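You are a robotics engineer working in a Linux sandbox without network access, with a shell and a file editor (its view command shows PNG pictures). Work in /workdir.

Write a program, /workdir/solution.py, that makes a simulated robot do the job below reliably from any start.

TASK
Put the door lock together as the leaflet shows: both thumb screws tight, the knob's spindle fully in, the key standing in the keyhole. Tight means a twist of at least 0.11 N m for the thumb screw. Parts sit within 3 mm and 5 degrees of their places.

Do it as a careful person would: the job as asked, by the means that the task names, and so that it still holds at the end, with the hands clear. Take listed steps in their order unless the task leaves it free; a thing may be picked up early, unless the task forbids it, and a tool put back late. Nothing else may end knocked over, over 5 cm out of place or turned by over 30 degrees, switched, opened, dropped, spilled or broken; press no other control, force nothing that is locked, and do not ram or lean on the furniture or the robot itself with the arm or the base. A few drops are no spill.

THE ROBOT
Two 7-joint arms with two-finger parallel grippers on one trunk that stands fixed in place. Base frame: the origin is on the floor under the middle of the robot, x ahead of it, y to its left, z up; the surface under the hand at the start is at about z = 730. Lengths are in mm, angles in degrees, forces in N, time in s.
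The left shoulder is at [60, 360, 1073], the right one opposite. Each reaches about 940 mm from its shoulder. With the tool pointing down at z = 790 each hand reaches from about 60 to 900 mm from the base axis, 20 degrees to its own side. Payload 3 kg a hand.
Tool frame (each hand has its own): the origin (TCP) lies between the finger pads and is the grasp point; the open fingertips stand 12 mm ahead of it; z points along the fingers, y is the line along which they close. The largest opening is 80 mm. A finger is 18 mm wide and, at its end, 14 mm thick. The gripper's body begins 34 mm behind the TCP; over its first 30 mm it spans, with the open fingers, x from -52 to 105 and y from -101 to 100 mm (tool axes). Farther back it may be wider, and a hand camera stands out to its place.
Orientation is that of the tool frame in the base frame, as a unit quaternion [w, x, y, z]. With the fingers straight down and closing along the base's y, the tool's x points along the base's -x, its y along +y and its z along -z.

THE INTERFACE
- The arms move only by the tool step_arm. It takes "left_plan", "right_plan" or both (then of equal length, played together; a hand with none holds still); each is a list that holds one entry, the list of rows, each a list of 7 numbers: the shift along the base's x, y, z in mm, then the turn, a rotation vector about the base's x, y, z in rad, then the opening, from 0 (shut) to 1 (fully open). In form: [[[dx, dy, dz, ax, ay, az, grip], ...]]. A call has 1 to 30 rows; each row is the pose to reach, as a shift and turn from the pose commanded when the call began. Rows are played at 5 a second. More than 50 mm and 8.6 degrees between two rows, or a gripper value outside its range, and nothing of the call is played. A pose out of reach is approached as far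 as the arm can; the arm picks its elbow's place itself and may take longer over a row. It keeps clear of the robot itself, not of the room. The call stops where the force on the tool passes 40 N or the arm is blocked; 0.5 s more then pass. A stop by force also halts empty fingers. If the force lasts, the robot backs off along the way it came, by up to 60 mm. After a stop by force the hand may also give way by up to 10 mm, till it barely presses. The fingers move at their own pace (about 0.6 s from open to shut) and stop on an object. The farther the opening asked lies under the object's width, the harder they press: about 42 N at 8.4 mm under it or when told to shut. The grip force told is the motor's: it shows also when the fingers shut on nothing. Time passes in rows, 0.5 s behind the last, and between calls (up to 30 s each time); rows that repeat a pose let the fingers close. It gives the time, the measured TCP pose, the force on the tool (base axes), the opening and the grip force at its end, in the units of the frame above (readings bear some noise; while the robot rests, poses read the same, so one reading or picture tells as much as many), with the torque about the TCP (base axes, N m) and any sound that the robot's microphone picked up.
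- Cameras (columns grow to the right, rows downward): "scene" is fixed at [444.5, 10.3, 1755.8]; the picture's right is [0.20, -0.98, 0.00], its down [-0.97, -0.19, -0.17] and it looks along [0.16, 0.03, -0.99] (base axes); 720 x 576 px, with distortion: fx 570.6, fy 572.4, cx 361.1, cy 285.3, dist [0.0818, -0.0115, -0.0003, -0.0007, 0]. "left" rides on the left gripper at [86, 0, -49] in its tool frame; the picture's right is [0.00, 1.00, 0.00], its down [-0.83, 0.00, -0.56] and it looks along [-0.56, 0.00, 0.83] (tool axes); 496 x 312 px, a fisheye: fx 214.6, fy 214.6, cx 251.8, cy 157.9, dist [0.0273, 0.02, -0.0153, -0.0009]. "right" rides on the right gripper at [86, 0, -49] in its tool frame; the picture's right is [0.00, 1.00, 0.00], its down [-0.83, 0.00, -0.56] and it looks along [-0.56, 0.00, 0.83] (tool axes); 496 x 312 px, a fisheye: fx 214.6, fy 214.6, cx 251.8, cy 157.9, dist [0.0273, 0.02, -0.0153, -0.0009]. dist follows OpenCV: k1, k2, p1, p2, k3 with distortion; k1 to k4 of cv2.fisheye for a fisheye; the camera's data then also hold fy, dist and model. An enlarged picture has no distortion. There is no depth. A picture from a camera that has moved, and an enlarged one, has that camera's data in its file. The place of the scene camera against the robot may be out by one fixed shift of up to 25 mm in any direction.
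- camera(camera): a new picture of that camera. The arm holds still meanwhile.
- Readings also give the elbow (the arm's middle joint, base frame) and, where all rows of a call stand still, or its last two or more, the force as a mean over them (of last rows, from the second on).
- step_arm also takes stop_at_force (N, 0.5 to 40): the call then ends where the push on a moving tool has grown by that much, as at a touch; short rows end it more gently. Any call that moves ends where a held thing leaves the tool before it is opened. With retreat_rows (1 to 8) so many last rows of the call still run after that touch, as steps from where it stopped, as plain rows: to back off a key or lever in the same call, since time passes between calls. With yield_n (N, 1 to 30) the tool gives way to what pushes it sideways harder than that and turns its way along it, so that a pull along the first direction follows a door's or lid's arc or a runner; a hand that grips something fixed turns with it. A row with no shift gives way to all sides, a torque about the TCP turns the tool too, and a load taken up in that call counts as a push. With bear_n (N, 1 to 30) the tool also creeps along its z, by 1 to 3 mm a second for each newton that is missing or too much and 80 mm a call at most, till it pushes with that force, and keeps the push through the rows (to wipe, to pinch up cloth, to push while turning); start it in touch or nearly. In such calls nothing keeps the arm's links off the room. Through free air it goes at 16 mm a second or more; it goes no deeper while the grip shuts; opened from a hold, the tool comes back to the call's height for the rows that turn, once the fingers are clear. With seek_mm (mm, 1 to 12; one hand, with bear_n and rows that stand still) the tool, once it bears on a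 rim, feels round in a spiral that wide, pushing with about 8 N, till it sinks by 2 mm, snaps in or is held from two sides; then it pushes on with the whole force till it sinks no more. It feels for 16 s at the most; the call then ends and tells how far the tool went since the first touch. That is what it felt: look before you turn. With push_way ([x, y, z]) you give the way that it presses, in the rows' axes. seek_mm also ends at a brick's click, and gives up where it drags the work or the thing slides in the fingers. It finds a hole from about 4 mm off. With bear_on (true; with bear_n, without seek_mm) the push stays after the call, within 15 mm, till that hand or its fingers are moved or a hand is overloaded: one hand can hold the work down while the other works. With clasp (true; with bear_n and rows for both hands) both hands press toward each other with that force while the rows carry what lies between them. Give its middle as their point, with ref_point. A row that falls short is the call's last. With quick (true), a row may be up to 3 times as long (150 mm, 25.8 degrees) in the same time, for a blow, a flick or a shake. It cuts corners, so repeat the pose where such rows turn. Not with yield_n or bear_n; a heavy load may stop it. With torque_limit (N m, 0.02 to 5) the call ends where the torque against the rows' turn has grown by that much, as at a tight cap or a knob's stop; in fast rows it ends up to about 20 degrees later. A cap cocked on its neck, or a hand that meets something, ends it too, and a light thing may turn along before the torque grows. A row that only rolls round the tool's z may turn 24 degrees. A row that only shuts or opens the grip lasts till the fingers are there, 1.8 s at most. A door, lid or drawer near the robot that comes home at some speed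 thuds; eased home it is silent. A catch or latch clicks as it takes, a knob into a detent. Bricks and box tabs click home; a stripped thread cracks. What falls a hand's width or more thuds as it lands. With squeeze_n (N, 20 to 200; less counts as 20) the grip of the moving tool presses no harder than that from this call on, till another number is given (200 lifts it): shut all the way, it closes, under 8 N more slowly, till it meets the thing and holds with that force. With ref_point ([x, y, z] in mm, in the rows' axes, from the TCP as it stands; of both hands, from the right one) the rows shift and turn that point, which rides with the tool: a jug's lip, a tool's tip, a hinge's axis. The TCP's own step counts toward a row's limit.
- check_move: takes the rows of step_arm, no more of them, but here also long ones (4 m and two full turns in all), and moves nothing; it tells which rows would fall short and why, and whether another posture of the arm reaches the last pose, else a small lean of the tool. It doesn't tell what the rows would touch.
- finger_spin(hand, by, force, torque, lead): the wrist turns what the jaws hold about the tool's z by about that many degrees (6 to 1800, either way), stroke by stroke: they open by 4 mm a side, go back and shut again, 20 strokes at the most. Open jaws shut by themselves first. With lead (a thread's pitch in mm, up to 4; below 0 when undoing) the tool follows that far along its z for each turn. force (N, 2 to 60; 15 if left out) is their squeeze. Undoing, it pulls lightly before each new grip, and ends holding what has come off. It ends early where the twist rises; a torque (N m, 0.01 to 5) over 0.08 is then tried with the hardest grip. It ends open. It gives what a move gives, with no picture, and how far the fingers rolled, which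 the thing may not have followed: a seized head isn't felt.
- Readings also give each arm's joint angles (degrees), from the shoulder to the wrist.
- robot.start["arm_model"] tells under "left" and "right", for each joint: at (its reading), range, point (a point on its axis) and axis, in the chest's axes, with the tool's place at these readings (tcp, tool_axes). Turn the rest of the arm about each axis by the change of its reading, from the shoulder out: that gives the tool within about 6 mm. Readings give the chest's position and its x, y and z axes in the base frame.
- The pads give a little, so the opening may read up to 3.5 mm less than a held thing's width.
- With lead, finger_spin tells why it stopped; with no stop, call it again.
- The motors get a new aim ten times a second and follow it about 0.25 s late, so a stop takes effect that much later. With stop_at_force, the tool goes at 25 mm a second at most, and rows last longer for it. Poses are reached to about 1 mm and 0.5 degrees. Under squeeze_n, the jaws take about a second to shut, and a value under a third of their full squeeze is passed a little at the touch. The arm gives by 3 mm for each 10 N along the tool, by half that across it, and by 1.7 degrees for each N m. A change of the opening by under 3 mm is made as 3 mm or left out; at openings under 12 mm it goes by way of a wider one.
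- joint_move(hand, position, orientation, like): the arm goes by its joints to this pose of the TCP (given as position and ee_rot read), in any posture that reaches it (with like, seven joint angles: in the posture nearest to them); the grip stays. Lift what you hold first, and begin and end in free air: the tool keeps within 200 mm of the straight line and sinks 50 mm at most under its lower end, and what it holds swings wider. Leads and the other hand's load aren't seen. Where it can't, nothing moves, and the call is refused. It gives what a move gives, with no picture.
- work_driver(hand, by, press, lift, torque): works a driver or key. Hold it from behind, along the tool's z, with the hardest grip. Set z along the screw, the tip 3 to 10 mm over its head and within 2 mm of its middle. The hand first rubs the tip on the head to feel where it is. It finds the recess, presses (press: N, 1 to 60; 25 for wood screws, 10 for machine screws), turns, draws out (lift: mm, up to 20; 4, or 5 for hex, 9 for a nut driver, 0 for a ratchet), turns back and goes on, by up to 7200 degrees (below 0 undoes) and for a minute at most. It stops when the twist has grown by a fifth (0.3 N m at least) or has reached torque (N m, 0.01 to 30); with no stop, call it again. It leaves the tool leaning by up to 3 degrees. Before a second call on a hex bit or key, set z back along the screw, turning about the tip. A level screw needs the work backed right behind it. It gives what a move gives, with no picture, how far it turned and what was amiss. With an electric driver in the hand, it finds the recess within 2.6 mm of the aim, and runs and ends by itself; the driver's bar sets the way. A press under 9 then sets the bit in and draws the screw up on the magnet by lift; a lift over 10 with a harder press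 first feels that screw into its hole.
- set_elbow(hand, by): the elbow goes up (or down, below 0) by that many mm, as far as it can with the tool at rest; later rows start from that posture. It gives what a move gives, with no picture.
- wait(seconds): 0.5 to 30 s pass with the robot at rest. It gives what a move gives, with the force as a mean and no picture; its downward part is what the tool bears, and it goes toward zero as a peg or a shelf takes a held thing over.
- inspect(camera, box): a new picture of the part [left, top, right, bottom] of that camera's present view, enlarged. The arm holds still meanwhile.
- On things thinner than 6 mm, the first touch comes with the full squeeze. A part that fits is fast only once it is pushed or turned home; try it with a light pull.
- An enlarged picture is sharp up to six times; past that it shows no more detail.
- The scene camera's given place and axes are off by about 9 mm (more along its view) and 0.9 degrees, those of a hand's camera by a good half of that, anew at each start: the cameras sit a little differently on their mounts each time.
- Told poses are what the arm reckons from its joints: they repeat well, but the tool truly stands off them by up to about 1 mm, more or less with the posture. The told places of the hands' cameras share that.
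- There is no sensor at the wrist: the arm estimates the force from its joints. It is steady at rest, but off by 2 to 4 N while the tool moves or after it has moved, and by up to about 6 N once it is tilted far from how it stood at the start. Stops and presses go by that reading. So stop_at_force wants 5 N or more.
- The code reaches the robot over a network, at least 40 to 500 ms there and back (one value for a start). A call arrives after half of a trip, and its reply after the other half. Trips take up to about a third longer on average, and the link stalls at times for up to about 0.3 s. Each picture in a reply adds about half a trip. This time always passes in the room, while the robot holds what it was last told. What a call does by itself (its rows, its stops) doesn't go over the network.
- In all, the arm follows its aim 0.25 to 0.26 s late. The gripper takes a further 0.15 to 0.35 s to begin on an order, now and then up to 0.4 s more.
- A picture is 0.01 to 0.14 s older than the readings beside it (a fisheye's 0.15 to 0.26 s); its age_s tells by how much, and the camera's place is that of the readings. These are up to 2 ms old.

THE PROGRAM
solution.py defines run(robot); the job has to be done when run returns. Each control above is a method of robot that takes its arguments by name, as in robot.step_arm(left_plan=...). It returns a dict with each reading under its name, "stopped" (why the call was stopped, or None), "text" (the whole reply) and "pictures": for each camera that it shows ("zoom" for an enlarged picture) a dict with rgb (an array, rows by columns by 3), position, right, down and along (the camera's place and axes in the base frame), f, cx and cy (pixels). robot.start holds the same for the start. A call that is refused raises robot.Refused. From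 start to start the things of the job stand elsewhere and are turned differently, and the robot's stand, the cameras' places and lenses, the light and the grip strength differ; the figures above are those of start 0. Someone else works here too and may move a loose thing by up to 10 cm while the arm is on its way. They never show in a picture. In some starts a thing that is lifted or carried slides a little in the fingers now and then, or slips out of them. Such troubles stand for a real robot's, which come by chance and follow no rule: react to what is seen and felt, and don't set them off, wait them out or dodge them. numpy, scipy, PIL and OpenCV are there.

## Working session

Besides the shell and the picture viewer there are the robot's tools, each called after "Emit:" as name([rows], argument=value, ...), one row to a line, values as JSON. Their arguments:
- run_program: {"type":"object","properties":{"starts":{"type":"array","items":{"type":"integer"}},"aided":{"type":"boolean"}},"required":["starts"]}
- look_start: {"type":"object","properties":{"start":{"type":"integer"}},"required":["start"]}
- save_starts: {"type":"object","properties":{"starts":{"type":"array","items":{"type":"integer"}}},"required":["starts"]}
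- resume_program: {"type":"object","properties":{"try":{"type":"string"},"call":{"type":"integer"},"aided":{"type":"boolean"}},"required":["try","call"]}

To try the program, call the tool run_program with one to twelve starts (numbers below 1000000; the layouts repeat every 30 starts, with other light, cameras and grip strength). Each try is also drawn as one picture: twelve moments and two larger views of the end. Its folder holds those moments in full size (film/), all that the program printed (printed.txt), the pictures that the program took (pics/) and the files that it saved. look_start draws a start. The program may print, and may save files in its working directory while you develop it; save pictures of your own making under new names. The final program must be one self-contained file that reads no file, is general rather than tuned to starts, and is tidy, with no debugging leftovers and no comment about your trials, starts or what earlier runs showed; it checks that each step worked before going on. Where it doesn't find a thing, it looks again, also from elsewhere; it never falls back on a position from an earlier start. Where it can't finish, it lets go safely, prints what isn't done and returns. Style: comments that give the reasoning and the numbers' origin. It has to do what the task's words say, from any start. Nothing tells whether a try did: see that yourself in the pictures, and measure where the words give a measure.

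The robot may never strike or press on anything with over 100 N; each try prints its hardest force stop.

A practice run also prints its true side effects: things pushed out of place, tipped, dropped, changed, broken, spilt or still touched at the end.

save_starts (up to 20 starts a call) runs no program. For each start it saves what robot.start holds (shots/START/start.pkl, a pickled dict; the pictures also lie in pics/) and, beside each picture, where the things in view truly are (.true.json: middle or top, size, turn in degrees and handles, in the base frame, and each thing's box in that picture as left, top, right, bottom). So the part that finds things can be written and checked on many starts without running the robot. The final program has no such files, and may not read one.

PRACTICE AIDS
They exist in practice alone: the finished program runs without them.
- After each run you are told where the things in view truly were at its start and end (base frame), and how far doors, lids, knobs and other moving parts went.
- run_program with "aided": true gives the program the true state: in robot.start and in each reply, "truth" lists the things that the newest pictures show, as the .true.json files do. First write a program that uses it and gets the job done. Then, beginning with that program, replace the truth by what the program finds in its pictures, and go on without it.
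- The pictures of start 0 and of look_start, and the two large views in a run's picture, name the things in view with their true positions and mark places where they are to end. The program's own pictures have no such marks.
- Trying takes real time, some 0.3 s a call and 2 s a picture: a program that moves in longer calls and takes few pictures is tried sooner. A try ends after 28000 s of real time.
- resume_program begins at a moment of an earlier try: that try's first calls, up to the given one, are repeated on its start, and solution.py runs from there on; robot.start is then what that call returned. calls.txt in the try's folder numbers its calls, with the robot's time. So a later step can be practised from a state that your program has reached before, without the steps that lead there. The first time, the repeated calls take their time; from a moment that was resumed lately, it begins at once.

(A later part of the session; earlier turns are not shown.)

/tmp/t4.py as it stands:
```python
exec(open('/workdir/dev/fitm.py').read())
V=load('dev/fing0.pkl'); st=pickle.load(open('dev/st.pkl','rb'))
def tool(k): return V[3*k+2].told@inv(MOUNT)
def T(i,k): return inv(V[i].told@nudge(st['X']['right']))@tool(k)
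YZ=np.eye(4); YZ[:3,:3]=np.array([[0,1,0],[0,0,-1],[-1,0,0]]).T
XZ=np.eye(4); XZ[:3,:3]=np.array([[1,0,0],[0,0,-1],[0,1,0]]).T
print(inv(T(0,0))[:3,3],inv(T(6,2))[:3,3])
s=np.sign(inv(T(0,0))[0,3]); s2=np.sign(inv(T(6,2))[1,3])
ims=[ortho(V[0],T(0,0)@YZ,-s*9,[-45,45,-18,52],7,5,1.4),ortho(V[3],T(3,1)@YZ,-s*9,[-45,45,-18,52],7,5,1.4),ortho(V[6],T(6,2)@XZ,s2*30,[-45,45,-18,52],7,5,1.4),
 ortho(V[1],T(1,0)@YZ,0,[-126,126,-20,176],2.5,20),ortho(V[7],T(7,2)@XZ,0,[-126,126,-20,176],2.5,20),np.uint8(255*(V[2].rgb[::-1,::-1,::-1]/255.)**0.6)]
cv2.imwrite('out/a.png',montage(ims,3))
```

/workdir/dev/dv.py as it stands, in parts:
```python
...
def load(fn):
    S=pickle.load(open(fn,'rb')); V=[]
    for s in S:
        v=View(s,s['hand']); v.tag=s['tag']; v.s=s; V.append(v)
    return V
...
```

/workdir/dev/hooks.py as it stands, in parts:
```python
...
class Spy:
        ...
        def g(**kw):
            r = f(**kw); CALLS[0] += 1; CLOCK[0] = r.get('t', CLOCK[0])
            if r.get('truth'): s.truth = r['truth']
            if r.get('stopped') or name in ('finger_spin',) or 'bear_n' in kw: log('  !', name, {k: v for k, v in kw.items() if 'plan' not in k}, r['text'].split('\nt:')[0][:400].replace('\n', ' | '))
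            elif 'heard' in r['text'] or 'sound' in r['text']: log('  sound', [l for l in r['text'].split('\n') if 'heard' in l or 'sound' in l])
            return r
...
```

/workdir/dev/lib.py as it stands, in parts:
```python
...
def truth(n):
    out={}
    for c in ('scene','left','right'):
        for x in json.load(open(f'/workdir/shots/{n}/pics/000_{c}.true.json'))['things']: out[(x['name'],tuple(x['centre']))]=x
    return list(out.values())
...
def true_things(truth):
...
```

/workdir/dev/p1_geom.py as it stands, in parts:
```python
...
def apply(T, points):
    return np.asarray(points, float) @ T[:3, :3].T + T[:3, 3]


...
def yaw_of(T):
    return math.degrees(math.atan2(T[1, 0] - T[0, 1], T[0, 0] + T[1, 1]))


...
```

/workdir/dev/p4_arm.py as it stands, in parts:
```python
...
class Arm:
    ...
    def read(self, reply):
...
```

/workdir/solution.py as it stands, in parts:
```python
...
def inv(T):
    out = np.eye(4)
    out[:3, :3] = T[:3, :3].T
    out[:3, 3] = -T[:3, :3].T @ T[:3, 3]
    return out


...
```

```bash
cd /workdir && cat dev/lib.py dev/t4.py dev/e5b.py dev/e7.py dev/t2.py dev/montage.py
```

```text
import sys,pickle,glob,json,time,types
sys.path.insert(0,'/workdir/dev')
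import os
for f in ('p1_geom','p2_view','p3_models','p4_arm','p5_plan','p6_find','p7_job'):
    if os.path.exists(f'/workdir/dev/{f}.py'): exec(compile(open(f'/workdir/dev/{f}.py').read(),f,'exec'))
from montage import montage
np.set_printoptions(precision=2,suppress=True,linewidth=200)
def pics(d,pat='*_zoom.json'):
    out=[]
    for f in sorted(glob.glob(d+'/pics/'+pat)):
        p=json.load(open(f)); p['rgb']=cv2.imread(f[:-4]+'png')[:,:,::-1].copy(); p['file']=f; out.append(p)
    return out
def fakearm(n): return types.SimpleNamespace(name=n,mounting=np.eye(4))
def survey(n,wide=False):
    d=[d for k in ('009','011','012','013') for d in glob.glob(f'/workdir/runs/{k}_start{n}')][0]
    A=[fakearm('left'),fakearm('right')]
    V=[View(p,A[i//10]) for i,p in enumerate(pics(d)) if wide or p['f']>500]
    if os.path.exists(f'/workdir/dev/cal/{n}.pkl'):
        for a,x in zip(A,pickle.load(open(f'/workdir/dev/cal/{n}.pkl','rb'))): a.mounting=nudge(x)
    for a in A: a.wood=np.median(np.vstack([hues(v.tone[::8,::8]).reshape(-1,2) for v in V if v.arm is a]),0)
    return V
def truth(n):
    out={}
    for c in ('scene','left','right'):
        for x in json.load(open(f'/workdir/shots/{n}/pics/000_{c}.true.json'))['things']: out[(x['name'],tuple(x['centre']))]=x
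    return list(out.values())
def draw(v,items,scale=2,label=None,crop=False,dots=True):
    im=cv2.resize(v.rgb[:,:,::-1],None,fx=scale,fy=scale,interpolation=cv2.INTER_CUBIC); U=[]
    for k,(shape,T) in enumerate(items):
        p,d=v.samples(shape,T,[x for j,x in enumerate(items) if j!=k],spacing=4)
        uv=v.pixels(apply(inv(v.camera)@T,p)); U.append(uv)
        for p in uv if dots else []: cv2.circle(im,tuple(np.int32(((p+0.5)*scale-0.5)*16)),10,[(255,0,0),(0,0,255),(0,200,0),(255,0,255)][k%4],-1,cv2.LINE_AA,4)
    if crop and len(U[0]):
        lo=np.maximum(U[0].min(0)-15,0)*scale; hi=(U[0].max(0)+15)*scale; im=im[int(lo[1]):int(hi[1]),int(lo[0]):int(hi[0])].copy()
    if label is not None: cv2.putText(im,str(label),(5,20),0,0.6,(255,0,0),2)
    return im
def true_things(truth):
    names = {'lock case': 'case', 'lock lever': 'lever', 'square-holed follower': 'follower', 'latch spring': 'spring', 'lock cover': 'cover', 'door knob': 'knob', 'iron key': 'key','lock leaflet':'leaflet'}
    out = []
    for t in truth:
        n = names.get(t['name'], t['name'])
        if n not in KINDS: continue
        sh = KINDS[n].shape; z = t['foot_top_z'][0]
        T=pose(*t['centre'][:2], z, t['yaw']) @ pose(*-sh.middle[:2])
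        if n=='leaflet': T=pose(*t['centre'][:2], z, t['yaw']+90) @ pose(*-sh.middle[:2])
        if t['tilt']>2:
            if n=='knob': T=pose(*t['centre'], t['yaw'],t['tilt']) @ pose(*-sh.middle)
            else: T=pose(*t['centre'], t['yaw']) @ pose(*-sh.middle)
        out.append(Thing(n,T))
    return out
class FakeRobot:
    def __init__(s,n): s.start=pickle.load(open(f'/workdir/shots/{n}/start.pkl','rb'))
def plot(B,extra=(),scale=0.45):
    im=np.full((int(700*scale),int(1400*scale),3),255,np.uint8)
    px=lambda P:np.int32(np.c_[700-P[:,1],1150-P[:,0]]*scale)
    if B.outline is not None: cv2.polylines(im,[px(B.outline.reshape(-1,2))],True,(0,150,0))
    for t,c in [(t,(0,0,0)) for t in B.things]+[(t,(0,0,255)) for t in extra]:
        for q in px(t.points): 
            if 0<=q[1]<im.shape[0] and 0<=q[0]<im.shape[1]: im[q[1],q[0]]=c
    return im
exec(open('/workdir/dev/lib.py').read())
for n in map(int,sys.argv[1:]):
    t0=time.time(); V=survey(n); TT=true_things(truth(n))
    B=Bench([],730.); chart=Chart(V,730.,(480,1000,-680,680))
    B.outline=table_outline(chart); 
    chart.allowed[:]=False; fill(chart,B.outline[:,0],0,True); chart.allowed[:,:120]=False
    s,T=find_leaflet(chart); B.things.append(Thing('leaflet',T))
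    o=B.outline[:,0]; out=f'{n} leaf {s:.2f} {T[0,3]:.0f},{T[1,3]:.0f},{yaw_of(T):.0f}'
    chart.allowed[:]=False; fill(chart,o,4,True); fill(chart,B.things[0].points,0,False)
    for name,k in (('case',1),('screw holder',1),('cover',1),('lever holder',1),('lever',3),('thumb screw',2),('knob',1),('dead bolt',1),('latch bolt',1),('follower',1),('spring',1),('cover holder',1)):
        S=sightings(chart,B,name,USUAL.get(name,[(pose(),LEVEL)]),k+3)
        tr=[t for t in TT if t.name==name]; sh=KINDS[name].shape
        ok=[any(norm((apply(x[1],sh.middle)-t.middle)[:2])<5 and (name in('knob','thumb screw') or abs(wrap(yaw_of(x[1])-yaw_of(t.T),180 if 'holder' in name and name!='screw holder' else 360))<8) for t in tr) for x in S]
        good=[x for x,o_ in zip(S,ok) if o_][:k]; bad=[x for x,o_ in zip(S,ok) if not o_][:1]
        flag='' if all(ok[:k]) else '?' if not tr else '!!'
        out+=f' {name[:2]+name.split()[-1][0]}{flag}'+(f'{good[-1][0]*100:.0f}' if good else '-')+'/'+(f'{bad[0][0]*100:.0f}' if bad else '-')
        for x in S[:k]:
            th=Thing(name,x[1]); B.things.append(th)
            if name in ('case','knob','lever','thumb screw','key','dead bolt','latch bolt','follower'): fill(chart,th.points,0,False)
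    print(out,round(time.time()-t0),flush=True)
def run(robot):
    b=Bot(robot)
    def rows(h,rr,**kw): return b.call('step_arm',**{h+'_plan':[[[float(v) for v in x] for x in rr]]},**kw)
    b.move('right',[500,-450,1050],DOWN); b.move('left',[500,450,1050],DOWN)
    for h,s in (('left',1),('right',-1)):
        b.move(h,[550,s*430,1050],Rz(-s*90)@DOWN)
        R=Ry(-34.2)@Rz(180)@DOWN
        for y in (420,140):
            r=b.move(h,np.array([650,s*y,1130])-R@CAM,R,hold=2)
            if r['stopped']: print(r['text'])
            b.window(h,np.array([0,-0.2]),0.62,'wide')
            for u in (-.3,.3):
                for v in (-.5,.1): b.window(h,np.array([u,v]),0.33,'quarter')
        if h=='left': b.move(h,[500,450,1050],Rz(-90)@DOWN)
import pickle
def run(robot):
    out={}
    arms=[Arm(robot,n) for n in ('left','right')]
    for a in arms: a.go(hand_at((480,a.side*470,1060),-a.side*90))
    case=[t for t in robot.start['truth'] if t['name']=='lock case'][0]
    C=pose(*case['centre'][:2],730,case['yaw']); out['case']=C
    def keep(a,v,tag): out.setdefault(a.name,[]).append(dict(tag=tag,rgb=v.rgb,f=v.f,cx=v.centre[0],cy=v.centre[1],right=v.told[:3,0],down=v.told[:3,1],along=v.told[:3,2],position=v.told[:3,3],width=a.width))
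    for a in arms:
        a.go(hand_at((600,a.side*450,1000),0))
        for w in (80,50,20):
            a.open_to(w); keep(a,a.look(apply(a.T,np.r_[finger_points(w+8),[(15,0,-36)]])),'pads')
        a.open_to(80)
        az=math.degrees(math.atan2(*(C[:3,3]-a.shoulder)[1::-1]))
        for h,lean,elev in ((0,0,50),(-a.side*90,15,70),(-a.side*180,34,90),(-a.side*90,34,90),(0,34,90),(a.side*90,15,70),(0,-10,35)):
            R=hand_at((0,0,0),az+h,lean); back=apply(pose(yaw=az+h,pitch=90-elev-90*0)@np.eye(4),[0,0,1]); back[:2]*=-1
            eye=C[:3,3]+[0,0,10]+215*back
            T=pose(*(eye-apply(R,MOUNT[:3,3])))@R
            print(a.name,h,lean,elev,T[:3,3].round(),round(a.spare(T)))
            if a.spare(T)<5 or T[0,3]>810: continue
            up=max(T[2,3],a.T[2,3],900)
            r=a.go(raised(a.T,up-a.T[2,3]),raised(T,up-T[2,3]),T)
            print(r,twist(inv(T)@a.T).round(1),a.reply[a.name+'_joint angles'][6],round(a.roll(T)[0]))
            keep(a,a.look(apply(C,CASE.points)),'case')
        a.go(raised(a.T,1000-a.T[2,3]),hand_at((480,a.side*470,1060),-a.side*90))
    pickle.dump(out,open('cal.pkl','wb'))
exec(open('/workdir/dev/lib.py').read())
ims=[]
for n in map(int,sys.argv[1:]):
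    H=Hands(FakeRobot(n)); B=H.bench; B.things=true_things(truth(n)); case=B.all('case')[0]
    edge=570 if n in (4,9,10,13,19,27) else 520
    B.outline=cv2.convexHull(np.float32([[edge,-545],[edge,600],[1100,600],[1100,-545]]))
    t=time.time(); T,block=B.workplace(case)
    print(n,len(B.things),'stay' if T is case.T else None if T is None else (T[:2,3],round(yaw_of(T))),[b.name for b in block],round(time.time()-t,1),flush=True)
    im=plot(B,[Thing('case',T)] if T is not None else []); cv2.putText(im,str(n),(5,20),0,.7,(255,0,0),2); ims.append(im)
cv2.imwrite('out/a.png',montage(ims,3))
import sys,cv2,numpy as np
def montage(ims,cols,scale=1.0):
    ims=[cv2.resize(i,None,fx=scale,fy=scale,interpolation=cv2.INTER_AREA if scale<1 else cv2.INTER_CUBIC) for i in ims]
    h=max(i.shape[0] for i in ims);w=max(i.shape[1] for i in ims)
    rows=(len(ims)+cols-1)//cols
    out=np.zeros((rows*h,cols*w,3),np.uint8)
    for k,i in enumerate(ims):
        out[k//cols*h:k//cols*h+i.shape[0],k%cols*w:k%cols*w+i.shape[1]]=i
    return out
if __name__=='__main__':
    o,cols,sc=sys.argv[1],int(sys.argv[2]),float(sys.argv[3])
    cv2.imwrite(o,montage([cv2.imread(f) for f in sys.argv[4:]],cols,sc))
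```

View /workdir/start0/pics/000_scene.png

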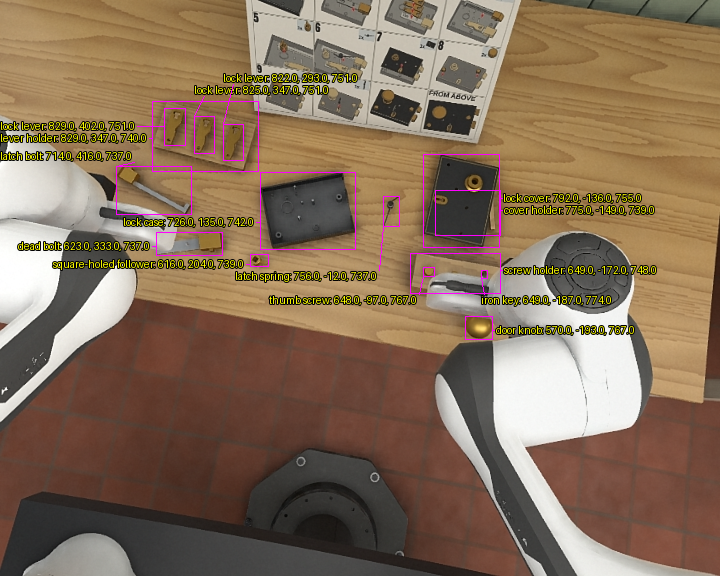

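```bash
cd /workdir && python3 dev/montage.py out/a.png 3 0.6 out/l0.png out/l1.png out/l2.png; python3 - <<'E'
import json
for x in json.load(open('/workdir/shots/0/pics/000_scene.true.json'))['things']: print(x)
E
cat runs/016_start0/log.txt | head -40
```

```text
{'name': 'lock case', 'centre': [726.0, 135.0, 742.0], 'size': [152.0, 110.0, 24.0], 'yaw': -68.0, 'tilt': 0, 'foot_top_z': [730.0, 754.0], 'box': [260, 172, 355, 249]}
{'name': 'dead bolt', 'centre': [623.0, 333.0, 737.0], 'size': [118.0, 32.0, 15.0], 'yaw': -72.0, 'tilt': 0, 'foot_top_z': [730.0, 745.0], 'box': [156, 232, 222, 255]}
{'name': 'latch bolt', 'centre': [714.0, 416.0, 737.0], 'size': [144.0, 26.0, 15.0], 'yaw': 72.0, 'tilt': 0, 'foot_top_z': [730.0, 745.0], 'box': [116, 166, 191, 214]}
{'name': 'square-holed follower', 'centre': [616.0, 204.0, 739.0], 'size': [19.0, 28.0, 17.0], 'yaw': 152.0, 'tilt': 0, 'foot_top_z': [730.0, 747.0], 'box': [250, 254, 268, 266]}
{'name': 'latch spring', 'centre': [756.0, -12.0, 737.0], 'size': [62.0, 24.0, 14.0], 'yaw': 150.0, 'tilt': 0, 'foot_top_z': [730.0, 744.0], 'box': [383, 196, 399, 226]}
{'name': 'lock lever', 'centre': [829.0, 402.0, 751.0], 'size': [67.0, 22.0, 3.0], 'yaw': -4.0, 'tilt': 0, 'foot_top_z': [750.0, 753.0], 'box': [164, 108, 185, 145]}
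{'name': 'lock lever', 'centre': [825.0, 347.0, 751.0], 'size': [67.0, 22.0, 3.0], 'yaw': -4.0, 'tilt': 0, 'foot_top_z': [750.0, 753.0], 'box': [194, 116, 214, 153]}
{'name': 'lock lever', 'centre': [822.0, 293.0, 751.0], 'size': [67.0, 22.0, 3.0], 'yaw': -4.0, 'tilt': 0, 'foot_top_z': [750.0, 753.0], 'box': [223, 124, 243, 160]}
{'name': 'lock cover', 'centre': [792.0, -136.0, 755.0], 'size': [152.0, 110.0, 14.0], 'yaw': 177.0, 'tilt': 0, 'foot_top_z': [748.0, 761.0], 'box': [423, 154, 499, 247]}
{'name': 'door knob', 'centre': [570.0, -193.0, 767.0], 'size': [46.0, 46.0, 74.0], 'yaw': -126.0, 'tilt': 0, 'foot_top_z': [730.0, 803.0], 'box': [465, 316, 492, 339]}
{'name': 'iron key', 'centre': [649.0, -187.0, 774.0], 'size': [9.0, 27.0, 76.0], 'yaw': -90.0, 'tilt': 0, 'foot_top_z': [736.0, 812.0], 'box': [481, 270, 487, 278]}
{'name': 'thumb screw', 'centre': [648.0, -97.0, 767.0], 'size': [16.0, 16.0, 20.0], 'yaw': -90.0, 'tilt': 0, 'foot_top_z': [757.0, 777.0], 'box': [423, 267, 434, 276]}
{'name': 'thumb screw', 'centre': [648.0, -142.0, 767.0], 'size': [16.0, 16.0, 20.0], 'yaw': -90.0, 'tilt': 0, 'foot_top_z': [757.0, 777.0]}
{'name': 'screw holder', 'centre': [649.0, -172.0, 748.0], 'size': [200.0, 60.0, 36.0], 'yaw': -90.0, 'tilt': 0, 'foot_top_z': [730.0, 766.0], 'box': [410, 253, 500, 293]}
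{'name': 'cover holder', 'centre': [775.0, -149.0, 739.0], 'size': [120.0, 80.0, 18.0], 'yaw': -78.0, 'tilt': 0, 'foot_top_z': [730.0, 748.0], 'box': [435, 190, 500, 235]}
{'name': 'lever holder', 'centre': [829.0, 347.0, 740.0], 'size': [170.0, 90.0, 20.0], 'yaw': -94.0, 'tilt': 0, 'foot_top_z': [730.0, 750.0], 'box': [152, 101, 258, 171]}
[0s c0] == dead bolt left cost 2.5 grasp [60.  0. 14.] (array([ 0., -0.,  0.]), 0.0) 36.4 0 0.2
[6s c3]   fit 1 dead bolt  n363 s0.85 d [ 0.68 -0.19 -0.19 -0.01  0.   -0.15] sd [0.09 0.18 0.43 0.28 0.29 0.14]
[8s c5]   fit 2 dead bolt  n764 s0.71 d [-0.13 -0.12 -0.28 -0.03  0.   -0.1 ] sd [0.09 0.13 0.26 0.25 0.29 0.16]
[15s c9] width 27.7
[18s c12]   fit 3 dead bolt hand n384 s0.82 d [ 0.2   0.08  0.2   0.02 -0.   -0.32] sd [0.34 0.19 0.26 0.51 0.41 0.16]
[18s c12]   fit 4 dead bolt hand n385 s0.82 d [ 0.37  0.11  0.18 -0.03  0.1  -0.35] sd [0.32 0.21 0.28 0.84 0.47 0.19]
[18s c12]   fit 5 case  n470 s0.79 d [ 0.34 -0.35 -0.13  0.02  0.01  0.11] sd [0.14 0.19 0.23 0.14 0.14 0.14]
[20s c15]   fit 6 dead bolt hand n386 s0.81 d [-0.02  0.04  0.1  -0.01  0.09 -0.02] sd [0.35 0.19 0.27 0.52 0.42 0.16]
[20s c15]   fit 7 dead bolt hand n391 s0.80 d [ 0.11  0.08  0.09 -0.01  0.23 -0.05] sd [0.25 0.21 0.29 0.85 0.47 0.19]
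[20s c15]   fit 8 case  n497 s0.75 d [ 0.22  0.45  0.16  0.01 -0.    0.05] sd [0.13 0.18 0.16 0.09 0.1  0.15]
[24s c18]   fit 9 dead bolt hand n387 s0.82 d [-0.03  0.01  0.07 -0.02  0.    0.01] sd [0.36 0.19 0.26 0.52 0.4  0.17]
[24s c18]   fit 10 dead bolt hand n389 s0.86 d [ 0.63  0.07 -0.27  0.18 -0.69 -0.02] sd [0.42 0.2  0.33 0.81 0.4  0.18]
[24s c18]   fit 11 case  n667 s0.77 d [-0.08 -0.08  0.21 -0.    0.   -0.04] sd [0.14 0.17 0.12 0.09 0.09 0.15]
[24s c18] insert (None, array([0.23, 0.21, 0.44, 0.26, 0.38, 0.12])) [-0.3 -0.5  1.8]
[28s c21]   fit 12 case  n510 s0.80 d [-0.01  0.13 -0.16  0.01  0.   -0.04] sd [0.14 0.17 0.17 0.09 0.1  0.15]
[28s c22]   fit 13 dead bolt  n359 s0.87 d [ 0.16  0.28 -0.22  0.03 -0.02  0.15] sd [0.12 0.27 0.43 0.5  0.7  0.17]
[28s c22] seated [-0.21  0.25 -0.22  0.03  0.02  0.15]
[28s c22] == lever left cost 2.1115054528516453 grasp [47.   0.  10.5] (array([ 0., -0.,  0.]), 0.0) 30.8 2.5 0.1
[32s c24]   fit 14 lever  n351 s0.82 d [ 0.85 -0.05  0.11 -0.   -0.   -0.08] sd [0.29 0.1  0.54 0.3  0.28 0.3 ]
[34s c26]   fit 15 lever  n882 s0.80 d [-0.01 -0.11 -0.73  0.01  0.06 -0.03] sd [0.23 0.07 0.33 0.29 0.27 0.19]
[42s c30] width 20.7
[46s c33]   fit 16 lever hand n502 s0.90 d [ 0.04  0.03 -0.15 -0.03 -0.44 -0.09] sd [0.38 0.16 0.28 0.55 0.43 0.31]
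[46s c33]   fit 17 lever hand n502 s0.91 d [ 0.42  0.06 -0.43 -0.14 -0.18 -0.16] sd [0.66 0.17 0.48 1.   0.62 0.31]
[46s c33]   fit 18 case  n863 s0.82 d [0.24 0.1  0.14 0.02 0.01 0.02] sd [0.12 0.13 0.19 0.13 0.14 0.11]
[48s c36]   fit 19 lever hand n498 s0.85 d [ 0.03  0.02  0.02  0.02  0.07 -0.2 ] sd [0.37 0.15 0.28 0.57 0.43 0.29]
[48s c36]   fit 20 lever hand n497 s0.85 d [ 0.06  0.04 -0.01  0.04  0.08 -0.24] sd [0.67 0.17 0.49 1.11 0.64 0.3 ]
[48s c36]   fit 21 case  n396 s0.75 d [-0.17  0.08 -0.26  0.    0.01 -0.01] sd [0.15 0.14 0.18 0.1  0.1  0.14]
[52s c39]   fit 22 lever hand n500 s0.87 d [ 0.03  0.03 -0.08 -0.03  0.    0.04] sd [0.37 0.15 0.27 0.55 0.41 0.26]
[52s c39]   fit 23 lever hand n520 s0.89 d [ 0.42  0.09 -0.37 -0.17  0.32 -0.04] sd [0.67 0.14 0.49 0.97 0.63 0.26]
[52s c39]   fit 24 case  n471 s0.78 d [-0.08 -0.16 -0.05  0.   -0.   -0.04] sd [0.15 0.13 0.13 0.09 0.09 0.14]
[52s c39] insert (None, array([ 0.01,  0.01,  2.77,  0.17,  0.06, -0.12])) [-0.4 -0.1  1.1]
[55s c42]   fit 25 case  n608 s0.80 d [-0.03  0.03 -0.01  0.01  0.   -0.01] sd [0.12 0.12 0.16 0.09 0.1  0.12]
[55s c43]   fit 26 lever  n537 s0.88 d [-0.13  0.16  0.19 -0.13 -0.02 -0.66] sd [0.18 0.39 0.61 0.63 0.84 0.26]
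[55s c43] seated [-0.19  0.25  0.13 -0.03 -0.13 -0.66]
[55s c43] == lever left cost 6.0 grasp [45.71  0.   12.42] (array([  0., -15.,   0.]), 0.0) 30.8 2.5 0.1
[59s c45]   fit 27 lever  n328 s0.82 d [ 1.24  0.88 -0.13  0.    0.03  0.04] sd [0.3  0.12 0.5  0.3  0.27 0.31]
[61s c47]   fit 28 lever  n925 s0.87 d [-0.03 -0.11  0.04  0.   -0.    0.12] sd [0.2  0.07 0.24 0.29 0.21 0.19]
[68s c51] width 20.9
[73s c54]   fit 29 lever hand n579 s0.86 d [-0.03 -0.01 -0.09 -0.14  0.02 -0.5 ] sd [0.41 0.17 0.29 0.54 0.25 0.32]
[73s c54]   fit 30 lever hand n584 s0.88 d [ 0.29  0.02 -0.32 -0.63  0.12 -0.38] sd [0.76 0.19 0.53 0.92 0.35 0.38]
```

```bash
cd /workdir && cat > /tmp/a.py <<'E'
exec(open('/workdir/dev/lib.py').read())
for n in range(30):
    TT=true_things(truth(n)); g=lambda k:[t for t in TT if t.name==k]; tr=truth(n)
    s=f'{n}'
    def rel(a,b): 
        X=inv(a.T)@b.T; m=apply(X,b.shape.middle) if b.name=='cover' else X[:3,3]
        return f' ({m[0]:.0f},{m[1]:.0f},{X[2,3]:.0f}|{yaw_of(X):.0f})'
    for h,k in (('screw holder','thumb screw'),('screw holder','key'),('lever holder','lever'),('cover holder','cover')):
        if g(h): s+=' '+k[:3]+''.join(rel(g(h)[0],t) for t in g(k)[:2])
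    s+=' t'+str([t['tilt'] for t in tr if t['name']=='lock cover'])
    st=pickle.load(open(f'shots/{n}/start.pkl','rb'))
    print(s, np.int32(st['left_position']),np.int32(st['right_position']))
E
OMP_NUM_THREADS=1 python3 /tmp/a.py
```

```text
0 thu (-75,-1,27|0) (-30,-1,27|0) key (15,0,6|0) lev (-55,-30,20|90) (0,-31,20|90) cov (-9,19,18|-105) t[0] [575 350 999] [ 563 -171 1010]
1 thu (-75,-0,27|0) (-29,-0,27|0) key (16,-0,6|0) lev (-55,-30,20|90) (0,-30,20|90) cov (118,10,9|5) t[7] [567 174 998] [ 570 -225 1030]
2 thu (-74,-1,27|0) (-30,-1,27|0) key (15,-0,6|0) lev (-55,-29,20|90) (0,-30,20|90) cov (-9,-27,18|6) t[0] [ 527  206 1036] [ 578 -211 1026]
3 thu (-75,0,27|0) (-30,0,27|0) key (15,-0,6|0) lev (-55,-30,20|90) (1,-29,20|90) cov (132,11,0|103) t[0] [ 517  234 1010] [ 612 -178  991]
4 thu (-75,1,27|0) (-30,0,27|0) key (15,-0,6|0) cov (125,4,9|170) t[7] [397 609 971] [ 502 -245 1009]
5 thu (-75,0,27|0) (-30,0,27|0) key (15,0,6|0) lev (-55,-30,20|90) (-0,-31,20|90) cov (82,-6,13|21) t[8] [ 591  200 1054] [ 444 -287  996]
6 thu (-75,-0,27|0) (-31,-0,27|0) key (14,-0,6|0) cov (38,40,17|-10) t[14] [ 448  297 1005] [ 636 -160  998]
7 thu (-75,1,27|0) (-30,1,27|0) key (15,0,6|0) lev (-55,-29,20|90) (0,-30,20|90) cov (72,22,14|4) t[11] [ 518  168 1041] [ 573 -310  969]
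8 thu (-75,-1,27|0) (-30,0,27|0) key (15,-0,6|0) lev (-55,-30,20|90) (-0,-31,20|90) cov (141,2,0|-103) t[0] [541 265 983] [ 627 -259  981]
9 thu (-75,0,27|0) (-30,-0,27|0) key (15,-0,6|0) lev (-55,-31,20|90) (-0,-31,20|90) cov (75,-23,13|-174) t[10] [618 253 983] [ 576 -213 1044]
10 thu (-75,0,27|0) (-30,1,27|0) key (15,0,6|0) lev (-54,-31,20|90) (1,-30,20|90) t[15] [ 532  184 1051] [ 470 -229 1074]
11 thu (-75,-0,27|0) (-30,-0,27|0) key (15,-1,6|0) lev (-55,-30,20|90) (-0,-31,20|90) cov (102,18,11|136) t[7] [ 539  291 1008] [ 658 -218  973]
12 thu (-75,-0,27|0) (-29,-0,27|0) key (16,-0,6|0) lev (-55,-30,20|90) (0,-31,20|90) cov (117,13,10|159) t[7] [478 193 983] [ 511 -230  970]
13 thu (-75,-0,27|0) (-30,-0,27|0) key (15,-1,6|0) cov (60,4,16|-127) t[10] [ 491  252 1040] [ 606 -223 1043]
14 thu (-75,-0,27|0) (-30,-0,27|0) key (15,0,6|0) lev (-55,-30,20|90) (-0,-30,20|90) cov (39,-5,18|33) t[0] [ 507  154 1023] [ 495 -303  968]
15 thu (-76,-0,27|0) (-30,0,27|0) key (15,-0,6|0) lev (-55,-30,20|90) (-0,-31,20|90) cov (39,12,18|-148) t[0] [ 547  298 1051] [ 609 -212 1045]
16 thu (-76,0,27|0) (-30,0,27|0) key (15,-1,6|0) lev (-55,-30,20|90) (1,-30,20|90) cov (0,0,18|0) t[0] [ 459  233 1042] [ 658 -221  985]
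17 thu (-75,-1,27|0) (-30,0,27|0) key (15,0,6|0) cov (39,29,18|102) t[8] [ 501  171 1073] [ 578 -284  983]
18 thu (-75,0,27|0) (-30,0,27|0) key (15,-0,6|0) lev (-55,-30,20|90) (0,-30,20|90) cov (-35,11,18|41) t[0] [ 495  172 1022] [ 589 -255 1016]
19 thu (-75,-1,27|0) (-30,-0,27|0) key (15,0,6|0) lev (-56,-30,20|90) (-0,-30,20|90) cov (-197,21,9|-161) t[6] [491 349 974] [585 -95 982]
20 thu (-75,0,27|0) (-30,0,27|0) key (15,0,6|0) cov (-77,27,13|2) t[10] [ 447  279 1072] [ 632 -121  973]
21 thu (-75,1,27|0) (-30,1,27|0) key (15,0,6|0) cov (81,17,11|86) t[11] [461 723 969] [ 536 -193 1018]
22 thu (-75,-0,27|0) (-30,0,27|0) key (15,-1,6|0) lev (-55,-30,20|90) (0,-30,20|90) cov (41,15,18|-103) t[0] [ 480   65 1010] [ 566 -324 1036]
23 thu (-75,-0,27|0) (-30,-0,27|0) key (15,-0,6|0) lev (-55,-31,20|90) (1,-30,20|90) cov (71,21,14|149) t[9] [ 570  238 1045] [ 560 -234  976]
24 thu (-75,-0,27|0) (-30,-0,27|0) key (15,-0,6|0) lev (-55,-30,20|90) (0,-31,20|90) t[0] [649 224 975] [ 444 -294 1051]
25 thu (-75,0,27|0) (-30,1,27|0) key (15,1,6|0) cov (82,-11,13|-12) t[9] [ 458  312 1046] [ 657 -106 1045]
26 thu (-74,-1,27|0) (-30,-1,27|0) key (15,-0,6|0) lev (-55,-29,20|90) (0,-30,20|90) cov (-201,-137,0|-168) t[0] [ 532  277 1024] [ 585 -307 1025]
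27 thu (-75,1,27|0) (-30,1,27|0) key (15,0,6|0) cov (-135,38,8|-175) t[8] [ 468  232 1042] [ 499 -239 1010]
28 thu (-75,-0,27|0) (-30,1,27|0) key (15,0,6|0) cov (-39,33,18|19) t[0] [ 460  235 1040] [ 608 -232 1000]
29 thu (-75,1,27|0) (-30,0,27|0) key (15,0,6|0) lev (-55,-30,20|90) (-0,-31,20|90) cov (65,14,15|122) t[10] [ 584  266 1009] [ 566 -217 1036]
```

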